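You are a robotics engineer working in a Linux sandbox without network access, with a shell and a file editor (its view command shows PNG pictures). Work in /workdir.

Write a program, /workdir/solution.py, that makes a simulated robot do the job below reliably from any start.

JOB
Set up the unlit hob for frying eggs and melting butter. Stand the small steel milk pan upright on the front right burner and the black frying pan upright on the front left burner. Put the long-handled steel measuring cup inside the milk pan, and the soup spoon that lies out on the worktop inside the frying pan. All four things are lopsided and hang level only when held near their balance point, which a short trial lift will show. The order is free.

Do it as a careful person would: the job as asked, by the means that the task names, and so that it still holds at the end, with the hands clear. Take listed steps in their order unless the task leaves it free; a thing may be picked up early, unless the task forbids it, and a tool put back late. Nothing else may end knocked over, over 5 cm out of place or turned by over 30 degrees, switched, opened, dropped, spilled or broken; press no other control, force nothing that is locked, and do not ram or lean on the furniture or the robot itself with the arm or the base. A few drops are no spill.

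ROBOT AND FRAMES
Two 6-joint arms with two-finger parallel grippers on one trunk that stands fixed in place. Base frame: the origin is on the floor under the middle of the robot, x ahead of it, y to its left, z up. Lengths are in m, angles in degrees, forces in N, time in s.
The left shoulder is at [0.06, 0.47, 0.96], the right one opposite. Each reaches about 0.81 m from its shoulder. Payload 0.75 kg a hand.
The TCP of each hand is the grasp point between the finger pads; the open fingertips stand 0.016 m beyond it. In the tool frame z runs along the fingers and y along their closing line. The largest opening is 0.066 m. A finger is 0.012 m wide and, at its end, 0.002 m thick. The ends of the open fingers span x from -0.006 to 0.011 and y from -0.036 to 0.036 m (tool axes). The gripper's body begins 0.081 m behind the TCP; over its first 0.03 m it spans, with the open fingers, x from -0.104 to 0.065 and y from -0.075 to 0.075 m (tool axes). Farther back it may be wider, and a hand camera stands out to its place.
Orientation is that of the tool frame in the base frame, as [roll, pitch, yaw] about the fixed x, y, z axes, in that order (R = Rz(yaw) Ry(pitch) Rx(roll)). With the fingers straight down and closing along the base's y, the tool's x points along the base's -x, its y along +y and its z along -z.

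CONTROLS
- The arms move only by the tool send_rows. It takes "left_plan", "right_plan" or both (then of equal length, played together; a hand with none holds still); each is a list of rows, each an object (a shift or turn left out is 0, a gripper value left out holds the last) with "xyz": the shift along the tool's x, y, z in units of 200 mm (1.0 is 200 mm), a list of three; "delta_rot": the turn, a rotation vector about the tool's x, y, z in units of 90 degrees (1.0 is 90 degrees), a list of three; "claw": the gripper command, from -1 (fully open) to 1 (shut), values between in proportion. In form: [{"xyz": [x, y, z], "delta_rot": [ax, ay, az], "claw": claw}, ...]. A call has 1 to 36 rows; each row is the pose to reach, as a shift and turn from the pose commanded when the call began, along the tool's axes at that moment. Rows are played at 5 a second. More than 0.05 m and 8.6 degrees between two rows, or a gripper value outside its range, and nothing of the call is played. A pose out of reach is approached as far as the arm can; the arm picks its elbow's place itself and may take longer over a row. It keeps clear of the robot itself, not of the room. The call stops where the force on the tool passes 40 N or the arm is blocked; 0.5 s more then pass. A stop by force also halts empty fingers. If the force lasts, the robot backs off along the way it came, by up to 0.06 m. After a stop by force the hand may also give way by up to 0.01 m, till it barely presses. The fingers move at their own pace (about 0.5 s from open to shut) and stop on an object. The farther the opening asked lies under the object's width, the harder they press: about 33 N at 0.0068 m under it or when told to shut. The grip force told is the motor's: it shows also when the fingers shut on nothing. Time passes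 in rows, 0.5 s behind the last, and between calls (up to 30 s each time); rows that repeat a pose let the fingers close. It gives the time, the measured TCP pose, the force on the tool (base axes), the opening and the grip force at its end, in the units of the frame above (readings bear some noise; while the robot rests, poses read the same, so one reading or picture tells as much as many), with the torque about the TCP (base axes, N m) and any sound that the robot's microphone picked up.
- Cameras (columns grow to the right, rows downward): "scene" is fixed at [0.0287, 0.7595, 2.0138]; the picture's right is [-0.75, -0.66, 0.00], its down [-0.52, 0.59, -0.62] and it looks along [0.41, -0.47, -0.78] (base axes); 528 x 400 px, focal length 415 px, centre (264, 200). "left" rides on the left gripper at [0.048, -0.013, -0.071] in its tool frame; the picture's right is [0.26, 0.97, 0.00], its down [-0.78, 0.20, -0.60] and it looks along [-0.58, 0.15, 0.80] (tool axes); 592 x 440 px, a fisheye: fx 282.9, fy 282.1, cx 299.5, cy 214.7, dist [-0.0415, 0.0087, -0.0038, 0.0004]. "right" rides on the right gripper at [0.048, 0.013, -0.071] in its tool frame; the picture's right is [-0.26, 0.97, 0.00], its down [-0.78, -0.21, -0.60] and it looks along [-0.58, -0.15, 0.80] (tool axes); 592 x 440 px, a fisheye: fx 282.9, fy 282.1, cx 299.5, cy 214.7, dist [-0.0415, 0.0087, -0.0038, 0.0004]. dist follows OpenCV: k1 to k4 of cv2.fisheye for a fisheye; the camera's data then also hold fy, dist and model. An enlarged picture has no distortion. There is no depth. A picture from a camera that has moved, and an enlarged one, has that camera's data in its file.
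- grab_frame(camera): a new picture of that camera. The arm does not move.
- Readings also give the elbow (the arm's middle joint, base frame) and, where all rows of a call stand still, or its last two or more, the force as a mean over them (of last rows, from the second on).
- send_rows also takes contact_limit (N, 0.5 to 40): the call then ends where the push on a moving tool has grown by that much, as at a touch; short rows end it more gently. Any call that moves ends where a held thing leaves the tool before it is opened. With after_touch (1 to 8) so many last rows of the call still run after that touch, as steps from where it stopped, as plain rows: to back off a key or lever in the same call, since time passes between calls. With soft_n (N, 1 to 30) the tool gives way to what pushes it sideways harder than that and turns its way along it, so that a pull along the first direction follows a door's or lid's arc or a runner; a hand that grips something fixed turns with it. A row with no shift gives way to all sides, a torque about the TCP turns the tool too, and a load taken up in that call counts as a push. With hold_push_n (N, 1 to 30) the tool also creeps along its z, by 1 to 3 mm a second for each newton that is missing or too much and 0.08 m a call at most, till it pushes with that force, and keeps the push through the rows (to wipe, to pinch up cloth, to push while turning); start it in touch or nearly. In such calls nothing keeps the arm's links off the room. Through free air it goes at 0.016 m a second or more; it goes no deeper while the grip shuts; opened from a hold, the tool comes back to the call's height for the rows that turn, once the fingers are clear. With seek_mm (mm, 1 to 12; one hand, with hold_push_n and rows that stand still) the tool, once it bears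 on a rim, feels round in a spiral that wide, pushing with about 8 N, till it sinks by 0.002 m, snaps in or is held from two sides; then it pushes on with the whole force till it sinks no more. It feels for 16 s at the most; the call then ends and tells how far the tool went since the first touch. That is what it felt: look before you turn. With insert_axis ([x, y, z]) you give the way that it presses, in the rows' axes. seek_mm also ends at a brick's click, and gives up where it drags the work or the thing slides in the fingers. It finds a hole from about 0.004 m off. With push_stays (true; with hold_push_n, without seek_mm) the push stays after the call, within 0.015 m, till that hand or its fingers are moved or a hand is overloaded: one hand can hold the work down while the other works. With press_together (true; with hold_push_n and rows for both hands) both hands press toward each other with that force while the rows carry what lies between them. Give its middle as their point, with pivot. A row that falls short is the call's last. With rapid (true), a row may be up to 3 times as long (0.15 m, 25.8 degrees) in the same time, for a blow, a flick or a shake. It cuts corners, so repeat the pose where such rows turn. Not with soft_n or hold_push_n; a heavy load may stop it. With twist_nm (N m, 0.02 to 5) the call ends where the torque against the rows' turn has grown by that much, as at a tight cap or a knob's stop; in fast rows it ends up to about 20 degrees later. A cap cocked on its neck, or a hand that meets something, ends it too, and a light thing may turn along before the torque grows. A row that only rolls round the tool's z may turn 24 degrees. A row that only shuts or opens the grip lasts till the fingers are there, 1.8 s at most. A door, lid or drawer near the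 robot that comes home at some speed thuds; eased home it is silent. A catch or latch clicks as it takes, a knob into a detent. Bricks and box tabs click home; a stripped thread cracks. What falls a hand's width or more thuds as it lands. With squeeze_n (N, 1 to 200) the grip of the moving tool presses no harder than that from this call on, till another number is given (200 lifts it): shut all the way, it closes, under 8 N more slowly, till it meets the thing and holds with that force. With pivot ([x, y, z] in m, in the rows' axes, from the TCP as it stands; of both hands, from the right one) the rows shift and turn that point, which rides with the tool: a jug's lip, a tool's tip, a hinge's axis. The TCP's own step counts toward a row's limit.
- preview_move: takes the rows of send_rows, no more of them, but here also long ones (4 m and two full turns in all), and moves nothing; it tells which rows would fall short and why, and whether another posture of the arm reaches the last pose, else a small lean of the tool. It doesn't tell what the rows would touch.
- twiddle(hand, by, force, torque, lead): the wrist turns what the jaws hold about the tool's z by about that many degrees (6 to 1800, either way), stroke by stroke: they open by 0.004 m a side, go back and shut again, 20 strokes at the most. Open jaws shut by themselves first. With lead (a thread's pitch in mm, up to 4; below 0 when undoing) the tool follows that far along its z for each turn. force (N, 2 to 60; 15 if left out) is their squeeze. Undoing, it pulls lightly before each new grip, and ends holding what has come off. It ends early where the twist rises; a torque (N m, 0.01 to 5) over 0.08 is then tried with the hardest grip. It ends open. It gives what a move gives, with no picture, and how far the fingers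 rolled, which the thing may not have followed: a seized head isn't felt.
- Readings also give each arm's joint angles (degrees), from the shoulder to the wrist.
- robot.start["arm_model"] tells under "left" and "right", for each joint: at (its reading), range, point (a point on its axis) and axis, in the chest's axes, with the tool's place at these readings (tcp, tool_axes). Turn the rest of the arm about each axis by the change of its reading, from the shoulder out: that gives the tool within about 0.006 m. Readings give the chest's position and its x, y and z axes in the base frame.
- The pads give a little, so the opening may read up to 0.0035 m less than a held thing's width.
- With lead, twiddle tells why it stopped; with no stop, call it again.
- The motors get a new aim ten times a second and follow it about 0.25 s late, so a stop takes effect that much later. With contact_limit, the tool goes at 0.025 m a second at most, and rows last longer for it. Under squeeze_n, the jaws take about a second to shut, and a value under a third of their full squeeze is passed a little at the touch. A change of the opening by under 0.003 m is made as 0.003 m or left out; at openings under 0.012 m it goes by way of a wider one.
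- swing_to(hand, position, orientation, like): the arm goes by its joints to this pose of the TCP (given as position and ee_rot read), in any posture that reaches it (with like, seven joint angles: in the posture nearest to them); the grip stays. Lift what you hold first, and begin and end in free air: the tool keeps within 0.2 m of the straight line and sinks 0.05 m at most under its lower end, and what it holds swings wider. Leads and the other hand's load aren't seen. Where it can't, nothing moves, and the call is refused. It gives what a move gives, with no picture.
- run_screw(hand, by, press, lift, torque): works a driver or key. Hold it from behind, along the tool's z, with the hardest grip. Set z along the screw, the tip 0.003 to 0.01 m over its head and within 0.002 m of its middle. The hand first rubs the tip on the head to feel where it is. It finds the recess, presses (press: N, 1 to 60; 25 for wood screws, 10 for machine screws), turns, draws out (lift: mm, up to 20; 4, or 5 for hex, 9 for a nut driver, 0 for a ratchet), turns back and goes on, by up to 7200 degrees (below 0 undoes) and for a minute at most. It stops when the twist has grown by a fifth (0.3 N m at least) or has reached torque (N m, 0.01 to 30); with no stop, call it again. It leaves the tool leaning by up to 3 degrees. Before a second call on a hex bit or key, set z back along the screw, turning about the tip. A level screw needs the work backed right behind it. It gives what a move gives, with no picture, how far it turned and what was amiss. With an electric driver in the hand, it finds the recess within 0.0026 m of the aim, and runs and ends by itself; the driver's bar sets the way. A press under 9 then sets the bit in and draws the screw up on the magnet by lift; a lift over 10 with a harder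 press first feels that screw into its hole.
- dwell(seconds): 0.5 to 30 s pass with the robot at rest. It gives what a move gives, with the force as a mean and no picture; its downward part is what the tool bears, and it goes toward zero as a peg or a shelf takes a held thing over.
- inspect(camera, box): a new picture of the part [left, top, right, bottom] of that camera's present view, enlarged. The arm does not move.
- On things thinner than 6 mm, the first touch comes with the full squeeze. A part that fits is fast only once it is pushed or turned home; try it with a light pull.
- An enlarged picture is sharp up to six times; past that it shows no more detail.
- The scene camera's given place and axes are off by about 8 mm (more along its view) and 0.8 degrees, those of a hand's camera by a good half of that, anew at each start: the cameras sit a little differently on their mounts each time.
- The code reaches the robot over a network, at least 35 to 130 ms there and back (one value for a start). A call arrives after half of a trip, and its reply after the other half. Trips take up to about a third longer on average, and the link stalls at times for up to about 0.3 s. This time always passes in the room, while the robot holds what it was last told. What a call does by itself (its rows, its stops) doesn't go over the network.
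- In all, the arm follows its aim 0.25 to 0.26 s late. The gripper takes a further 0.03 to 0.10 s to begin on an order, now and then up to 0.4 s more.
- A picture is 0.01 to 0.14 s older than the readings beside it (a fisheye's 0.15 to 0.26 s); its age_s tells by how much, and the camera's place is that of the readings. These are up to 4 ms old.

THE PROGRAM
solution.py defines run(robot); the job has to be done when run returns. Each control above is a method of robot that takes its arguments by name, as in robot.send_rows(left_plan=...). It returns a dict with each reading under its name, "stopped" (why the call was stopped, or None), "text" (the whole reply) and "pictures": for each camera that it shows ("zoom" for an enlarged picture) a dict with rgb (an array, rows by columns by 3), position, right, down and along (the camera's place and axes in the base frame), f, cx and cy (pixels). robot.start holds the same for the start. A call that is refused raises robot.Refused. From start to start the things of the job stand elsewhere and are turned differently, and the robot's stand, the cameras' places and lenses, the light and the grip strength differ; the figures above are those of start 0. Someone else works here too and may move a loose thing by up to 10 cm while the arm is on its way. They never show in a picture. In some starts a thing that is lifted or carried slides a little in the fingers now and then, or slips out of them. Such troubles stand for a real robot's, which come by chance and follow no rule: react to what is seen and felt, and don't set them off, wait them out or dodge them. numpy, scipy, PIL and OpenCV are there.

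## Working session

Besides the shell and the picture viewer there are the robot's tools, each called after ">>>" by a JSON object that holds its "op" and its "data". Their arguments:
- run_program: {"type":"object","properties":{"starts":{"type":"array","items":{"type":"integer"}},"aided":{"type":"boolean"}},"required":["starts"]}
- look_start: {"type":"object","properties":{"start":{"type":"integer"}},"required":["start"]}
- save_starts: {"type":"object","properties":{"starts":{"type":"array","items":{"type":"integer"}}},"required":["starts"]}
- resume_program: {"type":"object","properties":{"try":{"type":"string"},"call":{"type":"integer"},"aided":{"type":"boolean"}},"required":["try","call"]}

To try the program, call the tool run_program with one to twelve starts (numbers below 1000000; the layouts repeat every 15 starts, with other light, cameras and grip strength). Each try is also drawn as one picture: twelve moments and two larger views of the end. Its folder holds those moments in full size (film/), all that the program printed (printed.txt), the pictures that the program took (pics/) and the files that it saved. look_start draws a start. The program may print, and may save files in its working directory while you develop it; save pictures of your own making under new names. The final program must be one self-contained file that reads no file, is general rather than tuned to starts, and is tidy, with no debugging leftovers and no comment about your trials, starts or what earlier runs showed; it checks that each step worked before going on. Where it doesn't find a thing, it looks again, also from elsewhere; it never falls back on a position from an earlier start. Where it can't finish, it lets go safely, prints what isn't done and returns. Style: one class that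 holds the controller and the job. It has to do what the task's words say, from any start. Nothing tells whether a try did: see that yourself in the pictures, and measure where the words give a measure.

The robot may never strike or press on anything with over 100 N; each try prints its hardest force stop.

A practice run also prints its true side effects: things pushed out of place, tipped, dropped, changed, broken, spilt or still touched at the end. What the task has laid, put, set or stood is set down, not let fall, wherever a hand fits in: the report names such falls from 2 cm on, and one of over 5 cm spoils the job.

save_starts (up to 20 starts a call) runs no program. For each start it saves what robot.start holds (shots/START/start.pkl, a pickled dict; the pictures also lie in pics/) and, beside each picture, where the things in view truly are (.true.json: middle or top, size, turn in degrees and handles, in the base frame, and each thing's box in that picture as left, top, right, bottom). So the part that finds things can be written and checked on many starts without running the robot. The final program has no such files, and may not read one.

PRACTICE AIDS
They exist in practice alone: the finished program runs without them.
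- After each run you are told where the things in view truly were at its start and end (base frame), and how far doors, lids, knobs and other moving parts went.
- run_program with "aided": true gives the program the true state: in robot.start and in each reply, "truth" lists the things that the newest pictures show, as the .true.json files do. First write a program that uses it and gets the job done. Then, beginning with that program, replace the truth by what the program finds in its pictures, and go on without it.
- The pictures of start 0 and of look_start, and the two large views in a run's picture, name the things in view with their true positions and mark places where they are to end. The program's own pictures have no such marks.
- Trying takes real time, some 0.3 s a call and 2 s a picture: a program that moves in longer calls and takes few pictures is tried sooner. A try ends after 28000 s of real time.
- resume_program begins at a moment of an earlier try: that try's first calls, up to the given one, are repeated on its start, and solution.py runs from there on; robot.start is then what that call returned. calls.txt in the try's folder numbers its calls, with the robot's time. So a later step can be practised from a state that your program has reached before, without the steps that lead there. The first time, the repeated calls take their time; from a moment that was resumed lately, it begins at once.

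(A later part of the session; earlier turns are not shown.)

```bash
cd /workdir; cat src/b_core.py
```

```text
class HobJob:
    """The controller of both arms and the job that they do."""

    def __init__(self, robot):
        self.robot = robot
        self.reading = robot.start
        self.outlines = {name: thing_outline(shape) for name, shape in SHAPES.items()}
        self.grasps = all_grasps()
        self.things = {}                # the last seen pose of each thing
        self.in_doubt = set(SHAPES)     # the things that may not be there any more
        self.load = None                # the thing that is gripped
        self.hob = None
        self.scene_error = np.zeros(6)
        self.speckle_map = None
        self.aim = {hand: self.read_pose(hand) for hand in SIDE}
        # Per arm: six joint offsets, the camera's error on its mount, the shift of its foot.
        self.arm_error = {hand: np.zeros(15) for hand in SIDE}
        self.fixes = {hand: [] for hand in SIDE}
        # Per joint: the lead of its aim in the middle of its friction.
        self.idle_lead = {hand: np.zeros(6) for hand in SIDE}

    # ------------------------------------------------------------ the scene camera

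    def scene_view(self, box):
        view = make_view(self.robot.inspect(camera="scene", box=box)["pictures"]["zoom"])
        view.pose = nudge(view.pose, self.scene_error)
        self.hide_arms(view)
        return view

    def hide_arms(self, view):
        cube = np.array(np.meshgrid(*[(-1, 1)] * 3)).reshape(3, -1).T
        for hand in SIDE:
            pose, elbow = self.true_pose(hand), self.reading[hand + "_elbow"]
            wrist, gripper = backed(pose, HAND_LENGTH)[:3, 3], backed(pose, 0.1)[:3, 3]
            for ends in ((SHOULDER[hand], elbow), (elbow, wrist), (wrist, gripper)):
                hide(view, np.vstack([end + 0.035 * cube for end in ends]))
            hide(view, apply(pose, cube * (0.08, 0.04, 0.015) - (0.02, 0, 0.095)))
            for finger in apply(pose, finger_sections(self.opening(hand))):
                hide(view, finger.reshape(-1, 3))

    def scene_close_up(self, points):
        """An enlarged scene picture around these points, or nothing if they are out of view."""
        whole = make_view(self.robot.start["pictures"]["scene"])
        pixels = project(whole, points, nudge(whole.pose, self.scene_error))
        frame = np.array(whole.grey.shape[::-1])
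        middle = (pixels.min(axis=0) + pixels.max(axis=0)) / 2
        if (middle < 0).any() or (middle > frame).any():
            return []
        half = frame * np.clip((np.ptp(pixels, axis=0) / frame).max() * 1.15, 0.2, 1.0) / 2
        middle = np.clip(middle, half, frame - half)
        return [self.scene_view([int(v) for v in np.r_[middle - half, middle + half]])]

    def scene_mosaic(self, zoom=3):
        """The whole scene picture, enlarged tile by tile and evened out in brightness."""
        mosaic = make_view(self.robot.grab_frame(camera="scene")["pictures"]["scene"])
        rows, columns = mosaic.grey.shape
        coarse = cv2.resize(mosaic.grey, None, fx=zoom, fy=zoom, interpolation=cv2.INTER_LINEAR)
        mosaic.pose = nudge(mosaic.pose, self.scene_error)
        mosaic.focal, mosaic.centre = mosaic.focal * zoom, (mosaic.centre + 0.5) * zoom - 0.5
        mosaic.grey, mosaic.clear = coarse.copy(), np.ones_like(coarse)
        for top in np.linspace(0, rows - rows / zoom, zoom).round().astype(int).tolist():
            for left in np.linspace(0, columns - columns / zoom, zoom).round().astype(int).tolist():
                tile = self.scene_view([left, top, left + columns // zoom, top + rows // zoom])
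                scale = mosaic.focal / tile.focal
                shift = mosaic.centre - scale * tile.centre - (zoom * left, zoom * top)
                place = np.s_[zoom * top:zoom * top + rows, zoom * left:zoom * left + columns]
                fine = cv2.warpAffine(tile.grey, np.c_[np.diag(scale), shift],
                                      coarse[place].shape[::-1], borderMode=cv2.BORDER_REPLICATE)
                mosaic.grey[place] = fine + blur(coarse[place] - fine, 8)
        return mosaic

    def find_hob(self, view):
        """Fits the hob to the scene view and corrects that camera by it; tells if that worked."""
        outline = hob_outline()
        fits = [fit_hob(view, outline, scale) for scale in np.linspace(0.96, 1.05, 10)]
        score, camera, hob = max(fits, key=lambda fit: fit[0])
        if score >= 0.35:
            self.scene_error, self.hob, view.pose = gap(view.pose, camera), hob, camera
        return score >= 0.35

    def map_worktop(self, view):
        """Keeps the worktop's speckle, without the hob."""
        view = copy_view(view, clear=view.clear.copy())
        front, back, half = HOB_PLATE
        hide(view, apply(self.hob, [(x, y, z) for x in (front, back) for y in (-half, half)
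                                    for z in (0, GRATE - WORKTOP)]))
        self.speckle_map = speckle(view, MAP_CORNER, MAP_SIZE)
        front_row = int((self.hob[0, 3] + COUNTER_FRONT - MAP_CORNER[0]) / MAP_STEP)
        self.speckle_map[:max(front_row, 0)] = 0

    # ------------------------------------------------------------ where the hands truly are

    def read_pose(self, hand):
        rotation = Rotation.from_euler("xyz", self.reading[hand + "_ee_rot"], degrees=True)
        return make_pose(self.reading[hand + "_position"], rotation.as_matrix())

    def opening(self, hand):
        return self.reading[hand + "_grip_width"]

    def true_pose(self, hand):
        pose = self.read_pose(hand)
        return nudge(pose, error_model(hand, pose) @ self.arm_error[hand])

    def as_read(self, hand, pose):
        """What the arm reads when its hand truly has this pose."""
        read = pose
        for _ in range(2):
            read = nudge(pose, -error_model(hand, read) @ self.arm_error[hand])
        return read

    def lag(self, hand):
        """How far the aim leads the hand; the soft joints turn it into force."""
        return gap(self.read_pose(hand), self.aim[hand])

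    def match_speckle(self, view, reach):
        """Spots of the worktop where a view shows them, and where the map has them within reach."""
        half, cells = 14, 380
        padded, height = np.pad(self.speckle_map, cells), view.pose[2, 3] - WORKTOP
        below = view.pose[:2, 3] + 0.3 * height * view.pose[:2, 2]
        first = ((below - MAP_CORNER) / MAP_STEP).astype(int) - cells // 2
        first = np.clip(first, 50 - cells, np.array(MAP_SIZE) - 50)
        corner = MAP_CORNER + first * MAP_STEP
        pattern, span = speckle(view, corner, (cells, cells)), 2 * (half + reach) + 1
        seen, mapped = [], []
        for i, j in product(range(half, cells - half, half), repeat=2):
            spot = corner + MAP_STEP * np.array([i, j])
            patch = pattern[i - half:i + half + 1, j - half:j + half + 1]
            if (patch == 0).mean() > 0.3 or np.linalg.norm(spot - view.pose[:2, 3]) > 2.5 * height:
                continue
            row, column = first + (i, j) + cells - half - reach
            shift = best_shift(padded[row:row + span, column:column + span], patch)
            if shift is not None:
                seen.append(np.r_[spot, WORKTOP])
                mapped.append(np.r_[spot + MAP_STEP * shift, WORKTOP])
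        return np.array(seen), np.array(mapped)

    def locate_camera(self, view):
        """The pose of a hand's camera from the worktop's speckle, or None if too little is seen."""
        slack, best = np.r_[[0.02] * 3, [0.06] * 3], np.zeros(6)

        def errors(trial):
            return project(view, mapped[agree], nudge(view.pose, trial * slack)) - pixels[agree]

        def misfit(trial):
            return np.r_[2 * soften(errors(trial).ravel(), 0.7), trial]

        for reach in (36, 6, 3):
            guess = copy_view(view, pose=nudge(view.pose, best * slack))
            seen, mapped = self.match_speckle(guess, reach)
            if len(seen) < 12:
                return None
            _, inliers = cv2.estimateAffine2D(1000 * seen[:, :2], 1000 * mapped[:, :2],
                                              ransacReprojThreshold=4, maxIters=5000)
            agree, pixels = inliers.ravel() > 0, project(guess, seen)
            best = least_squares(misfit, best).x
        good = np.linalg.norm(errors(best), axis=1) < 1.0
        return nudge(view.pose, best * slack) if good.sum() >= 40 and good.mean() > 0.7 else None

    def hand_view(self, hand, calibrate=False):
        """A new picture of a hand's camera at its true pose, with the fingers masked."""
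        view = make_view(self.robot.grab_frame(camera=hand)["pictures"][hand])
        given, model = view.pose, error_model(hand, self.read_pose(hand), view.pose)
        view.pose = nudge(given, model @ self.arm_error[hand])
        rows, columns = np.indices(view.grey.shape)
        off_centre = np.hypot(columns - view.centre[0], rows - view.centre[1])
        view.clear[off_centre > 0.98 * view.focal[0]] = 0
        for finger in apply(self.true_pose(hand), finger_sections(self.opening(hand))):
            for k in range(len(FINGER) - 1):
                hide(view, finger[k:k + 2].reshape(-1, 3))
        view.clear = cv2.erode(view.clear, np.ones((9, 9)))
        located = self.locate_camera(view) if calibrate else None
        if located is not None:
            self.fixes[hand].append((model, gap(given, located)))
            self.fit_arm(hand)
            view.pose = nudge(given, model @ self.arm_error[hand])
        return view

    def fit_arm(self, hand):
        """Fits an arm's errors to all the places at which its camera has located itself."""
        slack = np.r_[[np.radians(2.0)] * 6, [0.005] * 3, [np.radians(0.5)] * 3, 0.01, 0.01, 0.002]
        noise = np.r_[[0.0007] * 3, [np.radians(0.15)] * 3]
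        rows = np.vstack([model * slack / noise[:, None] for model, _ in self.fixes[hand]])
        wanted = np.concatenate([error / noise for _, error in self.fixes[hand]])
        start = np.linalg.solve(rows.T @ rows + np.eye(len(slack)), rows.T @ wanted)
        best = least_squares(lambda trial: np.r_[soften(rows @ trial - wanted, 4.0), trial], start)
        self.arm_error[hand] = best.x * slack

    # ------------------------------------------------------------ moving

    def swing(self, hand, pose):
        """A free move by the joints, for an empty hand high up; if refused, the hand stays."""
        angles = Rotation.from_matrix(pose[:3, :3]).as_euler("xyz", degrees=True)
        try:
            self.reading = self.robot.swing_to(hand=hand, position=pose[:3, 3].tolist(),
                                               orientation=angles.tolist(), like=EASY_POSTURE)
        except self.robot.Refused:
            return
        self.aim[hand] = self.read_pose(hand) if self.reading["stopped"] else pose

    def play(self, hand, poses):
        """Plays poses to aim at as rows; returns why the arm was stopped, or None."""
        for first in range(0, len(poses), 36):
            batch, back = poses[first:first + 36], np.linalg.inv(self.aim[hand])
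            steps = [gap(np.eye(4), back @ pose) / ROW_UNITS for pose in batch]
            rows = [{"xyz": step[:3].tolist(), "delta_rot": step[3:].tolist()} for step in steps]
            self.reading = self.robot.send_rows(**{hand + "_plan": rows})
            if self.reading["stopped"]:
                self.aim[hand] = self.read_pose(hand)
                return self.reading["stopped"]
            self.aim[hand] = batch[-1]
        return None

    def trace(self, hand, aims, speed):
        """Leads the aim through these poses, easing in and out; `speed` is the mean, in m/s."""
        aims = [self.aim[hand], *aims]
        marks = np.r_[0, np.cumsum(step_lengths(aims, 0.3) + 1e-9)]
        count = int(ROW_RATE * marks[-1] / speed) + 1
        eased = (1 - np.cos(np.pi * np.arange(1, count + 1) / count)) / 2
        poses = []
        for place in np.interp(marks[-1] * eased, marks, np.arange(len(marks))):
            k = min(int(place), len(aims) - 2)
            poses.append(nudge(aims[k], (place - k) * gap(aims[k], aims[k + 1])))
        return self.play(hand, poses)

    def follow(self, hand, poses, speed):
        """Takes the true hand along a way, aiming high enough for it not to sag under it."""
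        lag = self.lag(hand)
        lag[:3] = max(lag[2], 0.012) * UP
        return self.trace(hand, [nudge(self.as_read(hand, pose), lag) for pose in poses], speed)

    def correct(self, hand, error):
        """Moves the hand a little; a joint that turns back is first led through its friction."""
        joints = error_model(hand, self.read_pose(hand))[:, :6]
        lead, wanted = np.linalg.lstsq(joints, np.c_[self.lag(hand), error], rcond=1e-3)[0].T
        self.idle_lead[hand] = np.clip(self.idle_lead[hand], lead - FRICTION, lead + FRICTION)
        extra = self.idle_lead[hand] + FRICTION * np.sign(wanted) - lead
        ready = nudge(self.aim[hand], joints @ (extra * (np.abs(wanted) > np.radians(0.2))))
        return self.trace(hand, [ready, nudge(ready, error)], 0.06)

    def move(self, hand, target, tolerance=0.003):
        """Takes the true hand a short way to a pose, and corrects what the soft joints leave."""
        for _ in range(6):
            error = gap(self.true_pose(hand), target)
            if max(np.linalg.norm(error[:3]), 0.1 * np.linalg.norm(error[3:])) < tolerance:
                break
            if self.correct(hand, 0.9 * error):
                return self.reading["stopped"]
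        return None

    def grip(self, hand, opening, rows=2):
        claw = 1 - 2 * opening / FULL_OPENING
        self.reading = self.robot.send_rows(**{hand + "_plan": [{"claw": claw}] * rows})

    def park(self, hand):
        self.swing(hand, hand_pose((0.08, SIDE[hand] * 0.20, 1.14), -90 * SIDE[hand]))
```

```bash
cd /workdir; sed -n 333,438p src/a_geom.py
```

```text
    return pixels + normals * (offsets[best] + fine)[:, None], peak


def edge_support(view, outline, pose):
    """How well an edge runs along each point of the outline (-1 to 1), and if it is seen."""
    if view.edges is None:
        view.edges = [blur(part, 1.0) for part in edge_field(view.grey, 0.8)]
    pixels, normals, seen = silhouette(view, outline, pose)
    cos, sin = (sample(part, pixels) for part in view.edges)
    nx, ny = normals.T
    return seen * (cos * (nx ** 2 - ny ** 2) + sin * 2 * nx * ny), seen


def match_score(views, outline, pose):
    """How well both the rim and the handle show at this pose: about 0 for chance, 1 at best."""
    support, seen = np.sum([edge_support(view, outline, pose) for view in views], axis=0)
    rim, handle = (support[part].sum() / (seen[part].sum() + 0.15 * part.sum())
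                   for part in (outline.part == RIM, outline.part == HANDLE))
    return float(np.sqrt(max(rim, 0) * max(handle, 0)))


def visible_score(views, outline, pose):
    """How well whatever can be seen of a thing shows at this pose, on the same scale."""
    support, seen = np.sum([edge_support(view, outline, pose) for view in views], axis=(0, 2))
    return float(support / (seen + 10))


def fit_outline(views, outline, pose, slack, reaches=(10, 6, 3, 2), pivot=None):
    """Moves the pose onto the pictures' edges; `slack` is its play in the pivot's axes."""
    pivot = make_pose(pose[:3, 3]) if pivot is None else pivot
    carried, step = np.linalg.inv(pivot) @ pose, np.zeros(6)

    def moved(trial):
        return pivot @ nudge(np.eye(4), trial * slack) @ carried

    for reach in reaches:
        targets = []
        for view in views:
            pixels, normals, seen = silhouette(view, outline, moved(step))
            edges, strength = nearest_edges(view, pixels, normals, reach)
            targets.append((edges, normals * (seen * np.clip(strength / 0.12, 0, 1))[:, None]))

        def misfit(trial):
            errors = [((silhouette(view, outline, moved(trial))[0] - edges) * normals).sum(axis=1)
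                      for view, (edges, normals) in zip(views, targets)]
            return np.r_[soften(np.concatenate(errors), reach / 3), trial]

        step = least_squares(misfit, step, max_nfev=8).x
    return moved(step)


def fit_hanging(views, outline, hand, seat, just_lifted):
    """Fits a thing in the fingers: its score, its pose, and if it has left this seat in them.

    A thing that was just lifted has often twisted, so then every twist is tried.
    """
    upward, best = hand[2, :3], (-1.0, None, False)
    for tried, (slide, droop, twist) in enumerate(TWISTS + SLIPS, 1):
        spin = np.radians(twist * upward + (0, droop, 0))
        guess = hand @ make_pose(-slide * upward, turn(spin)) @ seat
        pose = fit_outline(views, outline, guess, HANGING, (12, 7, 4, 2), hand)
        handicap = 0.08 if slide or droop else 0.02 if twist else 0.0
        score = visible_score(views, outline, pose) - handicap
        if score > best[0] and (score >= FOUND or not handicap):
            best = score, pose, handicap > 0
        if best[0] > CERTAIN and (tried >= len(TWISTS) or not just_lifted):
            break
    return best


def soften(errors, scale):
    """Residuals whose squares grow only by the logarithm beyond `scale`, to blunt outliers."""
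    return np.sign(errors) * scale * np.sqrt(np.log1p((errors / scale) ** 2))


def ring_candidates(views, shape, low, high, plane):
    """Places between two corners of a plane where a thing's rim may stand, with their scores."""
    radius, height = shape["rim"]
    step = 0.002
    margin = int(radius / step) + 4
    corner = np.asarray(low) - margin * step
    size = np.ceil((np.asarray(high) - low) / step).astype(int) + 2 * margin
    down, across = np.mgrid[-margin:margin + 1, -margin:margin + 1].astype(np.float32)
    ring = np.exp(-0.5 * (np.hypot(down, across) - radius / step) ** 2)
    ring /= ring.sum()
    angle = 2 * np.arctan2(down, across)
    support = seen = 0
    for view in views:
        grey, clear = plan_view(view, corner, size, step, plane @ make_pose(height * UP))
        cos, sin = edge_field(grey, 0.8)
        support += (cv2.filter2D(cos * clear, -1, ring * np.cos(angle))
                    + cv2.filter2D(sin * clear, -1, ring * np.sin(angle)))
        seen += cv2.filter2D(clear, -1, ring)
    score = (support / (seen + 0.3))[margin:-margin, margin:-margin]
    peaks = np.argwhere((score == maximum_filter(score, 9)) & (score > 0.05))
    return [(score[i, j], plane @ make_pose((low[0] + step * i, low[1] + step * j, 0)))
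            for i, j in peaks]


def point_handle(views, outline, place, pitch):
    """The pose at this place whose handle, raised by `pitch`, runs best along the edges."""
    poses = [place @ make_pose(rotation=turn(yaw * UP) @ turn([0, -pitch, 0]))
             for yaw in np.radians(np.arange(0, 360, 2))]
    return max(poses, key=lambda pose: sum(
        edge_support(view, outline, pose)[0][outline.part == HANDLE].sum() for view in views))
```

```bash
cd /workdir; cat src/c_plan.py src/d_job.py src/e_run.py
```

```text
    # ------------------------------------------------------------ planning

    def clearance(self, points, ignore=(), blocks=HOB_BLOCKS):
        """For each set of points, how far it keeps from these blocks and from the things."""
        distances = [thing_distance(SHAPES[name], pose, points)
                     for name, pose in self.things.items() if name not in ignore]
        return np.min(distances + [block_distance(blocks, self.hob, points)], axis=0).min(axis=-1)

    def crowding(self, points):
        """The cost of coming near the tall things at the back; over 1 inside their zone."""
        return ramp(block_distance(BACK_BLOCKS, self.hob, points).min(), MARGIN, 0)

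    def cargo(self, name):
        """A thing together with whatever lies in it."""
        inward, radius = np.linalg.inv(self.things[name]), SHAPES[name]["rim"][0]
        return [name] + [other for other in HOLDER if HOLDER[other] == name and other in self.things
                         and np.linalg.norm(apply(inward, self.things[other][:3, 3])) < radius]

    def burner(self, hand):
        return self.hob @ make_pose((0, SIDE[hand] * BURNER_SPAN, GRATE - WORKTOP))

    def goals(self, name, grasp):
        """The poses in which a thing may end, each with a cost."""
        hand = HAND[name]
        if name not in HOLDER:
            # With the handle over a bar of the support, a lopsided pan stands firmest.
            return [(self.burner(hand) @ level_pose(0, 0, 0, np.radians(yaw * SIDE[hand])), cost)
                    for yaw, cost in ((90, 0.0), (180, 0.1), (0, 0.3), (-90, 0.3))]
        floor = self.things[HOLDER[name]] @ make_pose(SHAPES[HOLDER[name]]["floor"][1] * UP)
        if name == "soup spoon":
            (x, y), yaws = (-0.0645, 0), range(0, 360, 15)
        else:
            # The cup stands off the middle to leave room for fingers that reach into the pan.
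            aside = 0.012 if grasp.contact[0] < 0.08 else 0.0
            (x, y), yaws = -aside * unit(grasp.contact[:2]), range(45, 316, 15)
        height, pitch = IN_PAN[name]
        inside = make_pose((x, y, height), turn([0, -pitch, 0]))
        return [(floor @ level_pose(0, 0, 0, np.radians(yaw)) @ inside, 0.0) for yaw in yaws]

    def route(self, start, end, spin, points, ignore=(), blocks=HOB_BLOCKS, margin=MARGIN):
        """A low way from start to end: the straight line, raised where points come too near."""
        distance = np.linalg.norm(gap(start, end)[:2])
        line = glide(start, end, spin, int(max(distance / 0.02, abs(spin) / 0.1)) + 3)
        swept = np.array([apply(pose, points) for pose in line])
        lifts = np.zeros(len(line))
        for lift in np.arange(0, 0.16, 0.01):
            lifts[self.clearance(swept + lift * UP, ignore, blocks) < margin] = lift + 0.01
        heights = maximum_filter1d(line[:, 2, 3] + lifts, 5)
        rising, falling = np.maximum.accumulate(heights), np.maximum.accumulate(heights[::-1])[::-1]
        line[:, 2, 3] = np.minimum(rising, falling)
        return line

    def tightness(self, pose, grasp, opening, ignore):
        """The cost of the open hand's nearness to all else on the last stretch to this grasp."""
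        points = apply(pose @ grasp.pose, approach_points(opening))
        # What the thing stands on is no obstacle.
        points[..., 2] = np.maximum(points[..., 2], pose[2, 3] + 0.02)
        room = self.clearance(points, ignore)
        return ramp(room, 0.014, 0.003) + 2 * self.crowding(points) if room > 0.003 else np.inf

    def options(self, name):
        """Every grasp that the arm can reach, with every goal and way round and a rough cost."""
        hand, start = HAND[name], self.things[name]
        for grasp in self.grasps[name]:
            gripping = start @ grasp.pose
            at_start = np.array([gripping, backed(gripping, STAND_OFF)])
            base = grasp.cost + 10 * grasp.lever
            base += self.tightness(start, grasp, grasp.opening, [name])
            if base + strain_cost(hand, at_start) == np.inf:
                continue
            for goal, cost in self.goals(name, grasp):
                for spin in spins_between(start, goal):
                    way = glide(raised(start, 0.05), raised(goal, hop_height(name)), spin, 12)
                    poses = np.concatenate([at_start, way @ grasp.pose, [goal @ grasp.pose]])
                    total = base + cost + strain_cost(hand, poses) + 0.15 * abs(spin)
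                    yield SimpleNamespace(grasp=grasp, goal=goal, spin=spin, cost=total)

    def plan(self, name):
        """The best option once the room at the goal and the way there are counted in, or None."""
        start, hop, cargo = raised(self.things[name], 0.02), hop_height(name), self.cargo(name)
        best, limit = None, MOST_COST
        for option in sorted(self.options(name), key=lambda option: option.cost):
            if option.cost >= limit:
                break
            grasp, goal = option.grasp, option.goal
            option.cost += self.tightness(goal, grasp, grasp.release, cargo)
            if option.cost >= limit:
                continue
            points = np.r_[thing_points(SHAPES[name]), apply(grasp.pose, hand_points(grasp.width))]
            way = self.route(start, raised(goal, hop), option.spin, points, cargo)
            extra_height = max(way[:, 2, 3].max() - goal[2, 3] - hop, 0)
            option.cost += (5 * extra_height + 2 * ramp(extra_height, 0.05, 0.1)
                            + 2 * self.crowding(np.array([apply(pose, points) for pose in way])))
            if option.cost < limit and strain_cost(HAND[name], way @ grasp.pose) < np.inf:
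                best, limit = option, option.cost
        return best

    # ------------------------------------------------------------ looking for things

    def middle(self, name):
        """The middle of a thing with its handle, where it was last seen."""
        shape = SHAPES[name]
        return apply(self.things[name], ((shape["handle"][-1][0] - shape["rim"][0]) / 2, 0, 0))

    def note(self, name, pose):
        self.things[name] = pose
        self.in_doubt.discard(name)

    def over_supports(self, pose):
        x, y, _ = apply(np.linalg.inv(self.hob), pose[:3, 3])
        front, back, right, left, _ = SUPPORTS
        return front < x < back and right < y < left

    def close_up(self, name, margin=0.02):
        points = apply(self.things[name], thing_points(SHAPES[name]))
        return self.scene_close_up(np.vstack([points + shift for shift in circle(margin, 0, 4)]))

    def survey(self, hand):
        """Pictures of the hand's side of the worktop, from postures that also calibrate its arm."""
        side, front, views = SIDE[hand], self.hob[0, 3] + COUNTER_FRONT, []
        self.rise(hand)
        for x, y, z, yaw, lean in SURVEY:
            self.swing(hand, hand_pose((front + x, side * y, z), side * yaw, lean))
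            views.append(self.hand_view(hand, calibrate=True))
        return views

    def look_around(self, hand, spot):
        """Two pictures of a spot from different sides."""
        away = spot - SHOULDER[hand]
        distance, views = np.hypot(*away[:2]), []
        lean = np.interp(distance, (0.5, 0.62), (0, 20))
        for aside in (-0.5, 0.5):
            facing = np.arctan2(away[1], away[0]) + aside
            x, y, _ = spot - np.clip(distance - 0.25, 0.03, 0.12) * heading(facing)
            self.travel(hand, hand_pose((x, y, WORKTOP + 0.2), np.degrees(facing), lean))
            views.append(self.hand_view(hand, calibrate=True))
        return views

    def search(self, name, views, low, high, fallen=False):
        """Looks for a thing between two corners and keeps its pose; tells if it is there.

        One that may have fallen is also looked for in its pan, and leaning on the hob.
        """
        model = views, SHAPES[name], self.outlines[name]
        fits = [(score, pose) for level in (WORKTOP, GRATE)
                for score, pose in search_outline(*model, low, high, [make_pose(level * UP)])
                if self.over_supports(pose) == (level == GRATE)]
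        if fallen and HOLDER.get(name) in self.things:
            pan = self.things[HOLDER[name]][:3, 3]
            (radius, floor), (height, pitch) = SHAPES[HOLDER[name]]["floor"], IN_PAN[name]
            plane = make_pose((pan[2] + floor + height) * UP)
            fits += search_outline(*model, pan[:2] - radius, pan[:2] + radius, [plane], pitch)
        if fallen and all(score < CERTAIN for score, _ in fits):
            planes = list(leaning_planes(self.hob, SIDE[HAND[name]]))
            fits += [(score, pose) for score, pose in search_outline(*model, low, high, planes)
                     if apply(pose, thing_points(SHAPES[name]))[:, 2].min() > WORKTOP - 0.01]
        score, pose = max(fits, key=lambda fit: fit[0], default=(0.0, None))
        if score >= FOUND:
            self.note(name, pose)
        return score >= FOUND

    def search_side(self, name, views):
        """Looks for a thing from the hob's middle to the end of its hand's reach."""
        x, y = self.hob[:2, 3]
        right, left = sorted((y, SIDE[HAND[name]] * 1.05))
        return self.search(name, views, np.r_[x + COUNTER_FRONT, right], np.r_[x + 0.25, left])

    def look_for(self, name):
        """Finds a thing again: near its last place, or else anywhere on its side."""
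        hand = HAND[name]
        self.grip(hand, FULL_OPENING)
        if name in self.things:
            spot = self.things[name][:2, 3]
            views = self.look_around(hand, self.middle(name)) + self.close_up(name, 0.12)
            if self.search(name, views, spot - 0.15, spot + 0.15, True):
                return True
        views = self.survey(hand)
        self.park(hand)
        return self.search_side(name, views + [self.scene_mosaic()])

    def track(self, name, views, guess, slack):
        """Refits a thing close to a guess of its pose; tells if it is there."""
        pose = fit_outline(views, self.outlines[name], guess, slack)
        there = visible_score(views, self.outlines[name], pose) >= TRACKED
        if there:
            self.note(name, pose)
        return there

    def glance(self, name, margin=0.02):
        """A thing from the scene camera and from close by, where its edges may lie farther off."""
        view = self.hand_view(HAND[name])
        view.edges = [blur(part, 2.0) for part in edge_field(view.grey, 1.5)]
        return [view] + self.close_up(name, margin)

    def confirm(self, name, views):
        """Measures a thing where it was set down; it stays in doubt if it isn't seen there."""
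        self.in_doubt.add(name)
        if name in HOLDER:
            return self.track(name, views, self.things[name], LEANING)
        spot = self.things[name][:2, 3]
        return self.search(name, views, spot - 0.03, spot + 0.03)

    def stands_still(self, name):
        """Tells if a pan is where it was, or at least isn't seen anywhere else near by."""
        before, views = self.things[name], self.glance(name, 0.1)
        if visible_score(views, self.outlines[name], before) < FOUND:
            self.search(name, views, before[:2, 3] - 0.12, before[:2, 3] + 0.12)
        if np.linalg.norm(gap(before, self.things[name])[:3]) > 0.012:
            self.in_doubt.add(name)
        return name not in self.in_doubt

    # ------------------------------------------------------------ handling

    def travel(self, hand, target):
        """Takes the empty hand to a pose, over whatever is in the way."""
        if self.true_pose(hand)[0, 3] < 0.15:
            self.swing(hand, hand_pose((0.30, SIDE[hand] * 0.42, 1.14)))
        start, points = self.true_pose(hand), hand_points(self.opening(hand))
        spin = min(spins_between(start, target), key=lambda spin: 0.01 * abs(spin)
                   + arm_strain(hand, glide(start, target, spin, 40)).max())
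        way = self.route(start, target, spin, points, (), np.r_[HOB_BLOCKS, BACK_BLOCKS], 0.025)
        return self.follow(hand, [*way, target], 0.14)

    def rise(self, hand):
        """Takes the empty hand up and toward its shoulder, from where it can swing freely."""
        pose = self.true_pose(hand)
        if pose[2, 3] < WORKTOP + 0.2 or pose[0, 3] > 0.45:
            away = pose[:3, 3] - SHOULDER[hand]
            facing = np.arctan2(away[1], away[0])
            position = SHOULDER[hand] + 0.32 * heading(facing) + 0.18 * UP
            self.travel(hand, hand_pose(position, np.degrees(facing)))

    def reach(self, name, grasp):
        """Brings the open fingers round a thing; tells if it was still there to be gripped."""
        hand, planned = HAND[name], self.things[name]
        self.grip(hand, grasp.opening)
        if self.travel(hand, backed(planned @ grasp.pose, STAND_OFF)):
            return False
        for distances in ((STAND_OFF,), (0.04, 0.012)):
            gripping = self.things[name] @ grasp.pose
            if any(self.move(hand, backed(gripping, distance)) for distance in distances):
                return False
            if not self.track(name, self.glance(name), planned, RELATIVE):
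                return False
        return not self.move(hand, self.things[name] @ grasp.pose, 0.002)

    def holds(self):
        """Tells by the fingers' opening if the load is between them."""
        return 0.0006 < self.opening(HAND[self.load.name]) < self.load.grasp.width + 0.008

    def measure_load(self):
        """Refits the load in the fingers, where it may have turned or slid; tells if it is seen."""
        load, hand = self.load, self.true_pose(HAND[self.load.name])
        self.things[load.name] = hand @ load.held
        if load.name == "soup spoon":    # too slender to be measured between the fingers
            return False
        score, pose, shifted = fit_hanging(self.glance(load.name), self.outlines[load.name],
                                           hand, load.seat, load.score == 0)
        if score < max(TRACKED, 0.5 * load.score):
            return False
        self.things[load.name], load.held, load.score = pose, np.linalg.inv(hand) @ pose, score
        if shifted:
            load.seat = load.held
        return True

    def droop(self):
        """The turn of the load in the fingers since it was gripped, about the tool's axes."""
        return gap(self.load.gripped, self.load.held)[3:]

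    def firmly_held(self):
        """Tells if the load is still deep in the fingers and hangs nearly level."""
        load = self.load
        if not self.holds() or (not self.measure_load() and load.name not in HOLDER):
            return False
        slide = apply(load.held - load.gripped, load.grasp.contact)[2]
        return slide < 0.012 and np.linalg.norm(self.droop()) < load.leeway

    def over_bare_worktop(self):
        """Tells if the load could be set straight down where it hangs."""
        thing, points = self.things[self.load.name], thing_points(SHAPES[self.load.name])
        below = level_pose(*thing[:2, 3], WORKTOP, yaw_of(thing))
        return self.clearance(apply(below, points), self.load.cargo) > 0

    def hand_on_load(self):
        """The hand's pose in an upright frame under the load's rim, at its lowest point.

        The hand turns to set a drooping load level, but by LEVELLING at most.
        """
        droop, shape = self.droop(), SHAPES[self.load.name]
        rest = max(np.linalg.norm(droop) - LEVELLING, 0)
        hand = np.linalg.inv(nudge(self.load.held, np.r_[0, 0, 0, -rest * unit(droop)]))
        x, y, _ = apply(hand @ self.load.held, shape["rim"][1] * UP)
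        lowest = apply(hand @ self.load.held, thing_points(shape))[:, 2].min()
        return make_pose((-x, -y, -lowest)) @ hand

    def lift(self, name, grasp):
        """Grips a thing and makes a short trial lift; tells if it hangs level in the fingers."""
        hand, origin = HAND[name], self.things[name]
        held = np.linalg.inv(self.true_pose(hand)) @ origin
        # Its pose in the hand: as gripped, as it sat after its last slip, and as it is held now.
        self.load = SimpleNamespace(name=name, grasp=grasp, origin=origin, cargo=self.cargo(name),
                                    gripped=held, seat=held, held=held,
                                    score=0, leeway=np.radians(15))
        self.grip(hand, 0, rows=4)
        height = self.true_pose(hand)[2, 3] + TRIAL_LIFT
        for _ in range(4):
            missing = height - self.true_pose(hand)[2, 3]
            if not self.holds():
                return False
            if missing > 0.004 and self.correct(hand, np.r_[missing * UP, 0, 0, 0]):
                return False
        return self.firmly_held()

    def carry(self, goal, hop, spin):
        """Carries the load low and level to `hop` above a goal, leg by leg; tells if it got there.

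        If the load shifts in the fingers, it stops short, but only where it can be set down.
        """
        name, hand = self.load.name, HAND[self.load.name]
        if name in HOLDER:
            self.load.leeway = np.radians(60)
        now = self.true_pose(hand) @ np.linalg.inv(self.hand_on_load())
        start, end = level_pose(*now[:3, 3], yaw_of(now)), raised(goal, hop)
        spin = min(spins_between(start, end), key=lambda way_round: abs(way_round - spin))
        points = np.r_[thing_points(SHAPES[name]),
                       apply(self.hand_on_load(), hand_points(self.opening(hand)))]
        way = self.route(start, end, spin, points, self.load.cargo)
        for leg in legs_of(np.concatenate([[now], way, [end]])):
            if self.follow(hand, leg @ self.hand_on_load(), 0.08):
                return False
            if not self.firmly_held() and (self.over_bare_worktop() or not self.holds()):
                return False
        return True

    def lower(self, bottom):
        """Lowers the hand to a pose, or till its load stands; gives the height that is left.

        A standing load shows in steps that the hand doesn't follow. So does the joints' friction,
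        which is why it takes more of them the higher the hand still is.
        """
        hand, unfollowed = HAND[self.load.name], 0.0
        height = self.true_pose(hand)[2, 3] - bottom[2, 3]
        for _ in range(24):
            if height < 0.0015 or unfollowed > 0.008 + min(height, 0.025) or not self.holds():
                break
            error = gap(self.true_pose(hand), bottom)
            step = min(np.clip(height / 2, 0.005, 0.015), height)
            stopped = self.correct(hand, np.r_[0.6 * error[:2], -step, 0.5 * error[3:]])
            sunk = height - (self.true_pose(hand)[2, 3] - bottom[2, 3])
            height -= sunk
            unfollowed = 0.0 if sunk > 0.6 * step else unfollowed + step - sunk
            if stopped:
                break
        self.things[self.load.name] = self.true_pose(hand) @ self.load.held
        return height

    def set_down(self, goal):
        """Lowers the load onto its goal; tells if it can be let go there."""
        name, hand = self.load.name, HAND[self.load.name]
        goal = raised(goal, -0.001 if name in HOLDER else -0.003)
        bottom = goal @ self.hand_on_load()
        above = raised(bottom, max(self.true_pose(hand)[2, 3] - bottom[2, 3], 0))
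        if self.move(hand, above, 0.004) or (self.lower(bottom) > 0.014 and name in HOLDER):
            return False
        if np.linalg.norm(self.droop()) > LEVELLING:
            # It stands on one edge by now, and rights itself in the fingers as the hand sinks on.
            self.load.held = self.load.gripped
            self.lower(goal @ self.hand_on_load())
        return self.holds()

    def give_up_load(self):
        """Sets the load down at once; a small thing is first taken back to where there is room."""
        if self.load.name in HOLDER and self.holds() and not self.over_bare_worktop():
            self.carry(self.load.origin, TRIAL_LIFT, 0.0)
        hand = self.true_pose(HAND[self.load.name])
        thing = hand @ self.load.held
        level = GRATE if self.over_supports(thing) else WORKTOP
        self.lower(raised(hand, level - 0.003 - thing[2, 3]))

    def let_go(self, hand, opening):
        """Opens the fingers and draws them back along themselves."""
        self.load = None
        self.grip(hand, opening, rows=3)
        pose = self.true_pose(hand)
        self.follow(hand, [pose, backed(pose, STAND_OFF)], 0.06)

    # ------------------------------------------------------------ the job

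    def in_place(self, name):
        """Tells if a pan was last seen upright on its burner, or a small thing inside its pan."""
        holder = HOLDER.get(name)
        if name in self.in_doubt or holder in self.in_doubt:
            return False
        pose = self.things[name]
        if holder is None:
            offset = pose[:3, 3] - self.burner(HAND[name])[:3, 3]
            return np.linalg.norm(offset) < 0.02 and tilt_of(pose) < 6
        middle = self.middle(name) if name == "soup spoon" else pose[:3, 3]
        x, y, z = apply(np.linalg.inv(self.things[holder]), middle)
        inside = np.hypot(x, y) < 0.45 * SHAPES[holder]["floor"][0] and z < 0.025
        return inside and tilt_of(pose) < 25

    def try_to_place(self, name):
        """One go at taking a thing to its goal; unless it is then seen there, it is in doubt."""
        hand, cargo, plan = HAND[name], self.cargo(name), self.plan(name)
        placed = False
        if plan is not None:
            placed = (self.reach(name, plan.grasp) and self.lift(name, plan.grasp)
                      and self.carry(plan.goal, hop_height(name), plan.spin)
                      and (name not in HOLDER or self.stands_still(HOLDER[name]))
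                      and self.set_down(plan.goal))
            if self.load and not placed:
                self.give_up_load()
                # The next go prefers another grasp, nearer to the balance point.
                for grasp in self.grasps[name]:
                    grasp.cost += 5 * grasp.lever + 0.1 * (grasp is plan.grasp)
            self.let_go(hand, plan.grasp.release if placed else plan.grasp.opening)
        self.in_doubt.update(cargo)
        return placed and self.confirm(name, self.glance(name))

    def serve(self, hand):
        """Puts the pan of this side on its burner, and then the small thing into it."""
        names, lost = things_of(hand), set()
        for _ in range(8):
            for name in names:
                if name in self.in_doubt - lost and not self.look_for(name):
                    lost.add(name)
            waiting = [name for name in names if not self.in_place(name)]
            if not waiting or waiting[0] in lost:
                break
            self.try_to_place(waiting[0])
        self.rise(hand)
        self.park(hand)

    def look_at_hob(self):
        """Finds the hob and maps the worktop; gives the scene picture, or None without a hob."""
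        for turned_out in (False, True, False):
            for hand, side in SIDE.items():
                if turned_out:
                    self.swing(hand, hand_pose((0.24, side * 0.70, 1.14)))
                else:
                    self.park(hand)
            scene = self.scene_mosaic()
            if self.find_hob(scene):
                self.map_worktop(scene)
                return scene
        return None

    def set_up_hob(self):
        """Serves both sides, then checks all four things and puts right what is amiss."""
        scene = self.look_at_hob()
        if scene is None:
            print("The hob wasn't found.")
            return
        for hand in SIDE:
            views = self.survey(hand) + [scene]
            for name in things_of(hand):
                self.search_side(name, views)
            self.serve(hand)
        for _ in range(2):
            for name in [name for name in HAND if self.in_place(name)]:
                self.confirm(name, self.close_up(name))
            hands = [hand for hand in SIDE if not all(map(self.in_place, things_of(hand)))]
            if not hands:
                break
            for hand in hands:
                self.serve(hand)

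    def run(self):
        try:
            self.set_up_hob()
        except self.robot.Refused as refusal:
            print("A call was refused:", refusal)
            if self.load:
                self.in_doubt.add(self.load.name)
                self.give_up_load()
                self.let_go(HAND[self.load.name], self.load.grasp.opening)
        for name in HAND:
            if not self.in_place(name):
                print("Not done: the", name, "isn't seen in its place.")


def run(robot):
    HobJob(robot).run()
```

```bash
cd /workdir; cat src/dev_tools.py src/trace.py; cat dev/t25.py dev/t26.py dev/seg.sh; ls dev runs | head -150
```

```text
# ======== development only ========
import pickle, time
class Recorder:
    def __init__(s, robot):
        s.r = robot; s.start = robot.start; s.Refused = robot.Refused; s.log = [('start', {}, robot.start)]; s.truth = {}
        s.note(robot.start)
    def note(s, r):
        for t in r.get('truth', []) or []: s.truth[t['name']] = t
    def __getattr__(s, n):
        def f(**k):
            r = getattr(s.r, n)(**k); s.log.append((n, k, r)); s.note(r); return r
        return f
LOG = []
def say(*a):
    LOG.append(' '.join(str(np.round(x, 4).tolist()) if isinstance(x, (np.ndarray, float, np.floating)) else str(x) for x in a))
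def dump(rec):
    pickle.dump(rec.log, open('log.pkl', 'wb')); open('say.txt', 'w').write('\n'.join(LOG) + '\n')
OFF = {'frying pan': (-0.0775, 0, 0), 'milk pan': (-0.075, 0.0035, 0), 'measuring cup': (-0.0425, 0, 0), 'soup spoon': (0.0645, 0, 0)}
def truth_pose(t):
    p = level_pose(*t['centre'][:2], t['foot_top_z'][0], np.radians(t['yaw'])) @ make_pose(OFF[t['name']])
    return p @ level_pose(0, 0, 0, np.pi) if t['name'] == 'soup spoon' else p
def mm(step): return '[' + ' '.join('%.1f' % v for v in step[:3] * 1000) + ' | ' + ' '.join('%.1f' % v for v in np.degrees(step[3:])) + ']'
def wrap(angle):
    return (angle + np.pi) % (2 * np.pi) - np.pi

import traceback
class Traced(HobJob):
    depth = 0
    def W(s):
        b = s.robot.truth.get('front left burner')
        if b is None or s.hob is None: return None
        return s.hob @ np.linalg.inv(make_pose([b['top'][0], b['top'][1] - 0.225, WORKTOP]))
    def err(s, name):
        t = s.robot.truth.get(name); W = s.W()
        if t is None or W is None or name not in s.things: return ''
        p = s.things[name]; c = apply(p, np.r_[-np.array(OFF[name][:2]) * (-1 if name == 'soup spoon' else 1), HALF[name]])
        dy = np.degrees(wrap(yaw_of(np.linalg.inv(W) @ p) - np.radians(t['yaw'] + (180 if name == 'soup spoon' else 0))))
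        return 'err %s yaw %.1f tilt %.1f/%s truth %s' % (np.round(1000 * (c - apply(W, t['centre'])), 1).tolist(), dy, tilt_of(p), t['tilt'], t['centre'] + [t['yaw']] + t['foot_top_z'])
    def state(s, hand):
        r = s.reading
        return '#%d t %.0f at %s lag %s F %s open %.4f' % (len(s.robot.log) - 1, r['t'], np.round(s.true_pose(hand)[:3, 3], 4).tolist(), mm(s.lag(hand)), r[hand + '_contact_force'], s.opening(hand))
    def play(s, hand, poses, **k):
        r = HobJob.play(s, hand, poses, **k); say('      play', len(poses), s.state(hand), r or ''); 
        if r: print('STOP', s.reading['t'], r[:70])
        return r
    def let_go(s, hand, opening):
        s.robot.inspect(camera='scene', box=[0, 0, 528, 400])
        for n, t in s.robot.truth.items():
            if HAND.get(n) == hand: say('  before opening', n, t['centre'], t['yaw'], 'tilt', t['tilt'], s.state(hand))
        HobJob.let_go(s, hand, opening)
    def grip(s, hand, opening, rows=2):
        HobJob.grip(s, hand, opening, rows); say('      grip', opening, s.state(hand))
    def plan(s, name):
        p = HobJob.plan(s, name)
        if p is None: say('PLAN', name, None); print('no plan', name); return p
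        c = p.grasp.contact
        say('PLAN', name, 'r %.3f az %4.0f tilt %2.0f' % (np.hypot(*c[:2]), np.degrees(np.arctan2(c[1], c[0])), 180 - tilt_of(p.grasp.pose)), 'yaw %4.0f>%4.0f' % (np.degrees(yaw_of(s.things[name])), np.degrees(yaw_of(p.goal))), 'cost %.2f' % p.cost)
        return p
    def fit_arm(s, hand):
        m, e = s.fixes[hand][-1]; before = e - m @ s.arm_error[hand]; HobJob.fit_arm(s, hand)
        say('    fix', len(s.fixes[hand]), mm(before), 'mount', mm(s.arm_error[hand][6:12]))
    def keep(s, kind, name, views, prior, extra=None):
        small = [SimpleNamespace(**{**vars(v), 'grey': v.grey.astype(np.float16), 'clear': v.clear > 0.5, 'edges': None}) for v in views]
        FITS.append(dict(kind=kind, name=name, views=small, prior=prior, n=len(s.robot.log) - 1, truth=s.robot.truth.get(name), W=s.W(), hand=s.true_pose(HAND[name]), things=dict(s.things), hob=s.hob, extra=extra))
    def glance(s, name, *a):
        v = HobJob.glance(s, name, *a); s.keep('track' if not s.load else 'held' if s.load.name == name else 'still', name, v, s.things[name], s.load and dict(vars(s.load))); return v
FITS = []
SCORES = []
def _wrap_score(f):
    def g(*a):
        v = f(*a); SCORES.append(round(v, 2)); return v
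    return g
visible_score = _wrap_score(visible_score)
_so = search_outline
def search_outline(*a):
    r = _so(*a); SCORES.append([round(x[0], 2) for x in r]); return r
def _wrap(n):
    def f(s, *a):
        name = a[0] if a and isinstance(a[0], str) else s.load.name
        if n in ('reach', 'lift', 'carry', 'set_down', 'look_for', 'try_to_place', 'give_up_load'): say(' >', n, name)
        if n == 'search': s.keep('search', name, a[1] if len(a[1]) < 4 else [], s.things.get(name), a[2:])
        SCORES.clear(); t0 = time.process_time()
        r = getattr(HobJob, n)(s, *a)
        ok = r is None or bool(r)
        say('  <', n, name, 'ok' if ok else 'FAIL', list(SCORES), '#%d' % (len(s.robot.log) - 1), s.err(name), 'slide %.0f droop %s' % (1000 * apply(s.load.held - s.load.gripped, s.load.grasp.contact)[2], np.degrees(s.droop()).round().tolist()) if s.load else '', 'cpu %.1f' % (time.process_time() - t0))
        if not ok and n != 'try_to_place': print('fail', n, name, 't', round(s.reading['t']))
        SCORES.clear()
        return r
    setattr(Traced, n, f)
for n in ('search', 'track', 'firmly_held', 'reach', 'lift', 'carry', 'set_down', 'look_for', 'try_to_place', 'stands_still', 'give_up_load'): _wrap(n)
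HALF = {'frying pan': 0.038, 'milk pan': 0.049, 'measuring cup': 0.026, 'soup spoon': 0.009}
def PICK(name, grasps): return grasps
def run(robot):
    rec = Recorder(robot)
    try: Traced(rec).run()
    except Exception: print(traceback.format_exc()[-900:]); say(traceback.format_exc())
    finally: dump(rec); pickle.dump(FITS, open('fits.pkl', 'wb'))
from rp import *
import glob,sys
from multiprocessing import Pool
S=loadsrc()
def setup(run):
    log=pickle.load(open(f'/workdir/runs/{run}/log.pkl','rb'))
    i=[k for k,(n,a,r) in enumerate(log) if n=='grab_frame' and a['camera']=='scene'][0]
    class R:
        start=log[0][2]; k=i
        def grab_frame(s,**a): return log[s.k][2]
        def inspect(s,**a): s.k+=1; return log[s.k][2]
    job=S.HobJob(R()); job.reading=log[i-1][2]; sc=job.scene_mosaic(); job.find_hob(sc); job.map_worktop(sc)
    return log,job
def at(log,job,k):
    job.robot.k=k; job.reading=[l[2] for l in log[:k] if 'left_position' in l[2]][-1]
def one(run):
    log,job=setup(run); F={f['n']:f for f in pickle.load(open(f'/workdir/runs/{run}/fits.pkl','rb')) if f['kind']=='track'}; out=run[-7:]; last=None
    for k,(n,a,r) in enumerate(log):
        if n=='grab_frame' and a['camera']!='scene':
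            h=a['camera']; f=F.get(k+1) or F.get(k)
            if log[k-1][0]=='swing_to':
                at(log,job,k); m=len(job.fixes[h]); job.hand_view(h,True); out+=('' if last=='s' else ' | ')+('+' if len(job.fixes[h])>m else '-'); last='s'
            elif f and log[k+2][0]=='send_rows' and f['hand'][2,3]>0.95 and abs(f['prior'][2,3]-.91)<.01 and last!=f['name']:
                last=f['name']; at(log,job,k); v=job.hand_view(h); p=job.locate_camera(v)
                out+=' %s %s'%(f['name'][:2],'-' if p is None else S.mm(S.gap(v.pose,p)))
    return out
if __name__=='__main__':
    for r in Pool(2).imap(one,[p.split('/')[3] for p in sorted(glob.glob('/workdir/runs/01[134]_*/fits.pkl'))]): print(r,flush=True)
from t25 import *
import cv2
def loc(job,view):
    slack, best = np.r_[[0.02] * 3, [0.06] * 3], np.zeros(6); st=[]
    def errors(trial): return S.project(view, mapped[agree], S.nudge(view.pose, trial * slack)) - pixels[agree]
    def misfit(trial): return np.r_[2 * S.soften(errors(trial).ravel(), 0.7), trial]
    for reach in (36, 6, 3):
        guess = S.copy_view(view, pose=S.nudge(view.pose, best * slack))
        seen, mapped = job.match_speckle(guess, reach)
        if len(seen) < 6: return st+[len(seen)]
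        _, inl = cv2.estimateAffine2D(1000 * seen[:, :2], 1000 * mapped[:, :2], ransacReprojThreshold=4, maxIters=5000)
        agree, pixels = inl.ravel() > 0, S.project(guess, seen); st.append('%d/%d'%(agree.sum(),len(seen)))
        best = S.least_squares(misfit, best).x
    e=np.linalg.norm(errors(best), axis=1)
    return st+['good %d med %.2f'%((e<1).sum(),np.median(e)),S.mm(best*slack)]
def one(run):
    log,job=setup(run); F={f['n']:f for f in pickle.load(open(f'/workdir/runs/{run}/fits.pkl','rb')) if f['kind']=='track'}; out=[]; last=None
    for k,(n,a,r) in enumerate(log[:130]):
        if n=='grab_frame' and a['camera']=='left':
            h=a['camera']; f=F.get(k+1) or F.get(k)
            if log[k-1][0]=='swing_to':
                at(log,job,k); m=len(job.fixes[h]); v=job.hand_view(h); st=loc(job,v); job.hand_view(h,True)
                if len(job.fixes[h])==m or '51' in run: out.append((run[-7:],k,'survey',st))
            elif f and log[k+2][0]=='send_rows' and f['hand'][2,3]>0.95 and abs(f['prior'][2,3]-.91)<.01 and last!=f['name']:
                last=f['name']; at(log,job,k); v=job.hand_view(h)
                if job.locate_camera(v) is None: out.append((run[-7:],k,last[:2],loc(job,v)))
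    if '51' in run: cv2.imwrite('/tmp/map.png',np.clip(128+60*job.speckle_map[:450,800:1500],0,255).astype(np.uint8)[::-1,::-1])
    return out
if __name__=='__main__':
    for r in Pool(2).imap(one,['013_start41','013_start39','014_start45','014_start47','014_start49','014_start51','014_start52','011_start30']):
        for x in r: print(*x)
#!/bin/bash
# seg.sh RUN "start regex" "end regex" [nth]
sed -e 's/ cpu.*//' -e 's/ lag \[\([^|]*\)|[^]]*\]/ lag \1/' -e 's/F \[[^]]*\]//' -e 's/ truth / T/' -e 's/frying pan/FP/; s/milk pan/MP/; s/measuring cup/CUP/; s/soup spoon/SP/; s/firmly_held/fh/' -e 's/^ *//' /workdir/runs/$1/say.txt | cut -c1-180 | awk -v a="$2" -v b="$3" -v n="${4:-1}" '$0 ~ a {c++; if (c==n) p=1} p; p && $0 ~ b {exit}' | grep -vE "^> |^fix|^< (lift|carry|set_down|try|reach|look_for)"
dev:
fv.py
fv2.py
hob.py
hobfit.pkl
kin.pkl
kin.py
lib.py
mkreplay.py
mont.py
mosaics.pkl
objv.py
reg.pkl
reg.py
rerun.py
rp.py
seg.sh
shape.py
sm.py
t1.py
t10.py
t11.py
t12.py
t13.py
t14.py
t15.py
t16.py
t17.py
t18.py
t19.py
t2.py
t20.py
t21.py
t22.py
t23.py
t24.py
t25.py
t26.py
t3.py
t4.py
t5.py
t6.py
t7.py
t8.py
t9.py
tr.py
v1.py

runs:
002_start12
003_start0
003_start12
003_start4
004_start1
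004_start10
005_start10
006_start2
007_start2
007_start3
007_start7
008_start15
008_start16
008_start19
008_start20
008_start21
008_start23
008_start24
008_start25
009_start20
010_start16
010_start17
010_start18
010_start20
010_start26
010_start27
010_start28
010_start29
011_start30
011_start31
011_start32
011_start33
011_start34
011_start35
012_start1
012_start10
012_start4
012_start7
012_start8
013_start36
013_start37
013_start38
013_start39
013_start40
013_start41
013_start42
013_start43
013_start44
014_start45
014_start46
014_start47
014_start48
014_start49
014_start50
014_start51
014_start52
```

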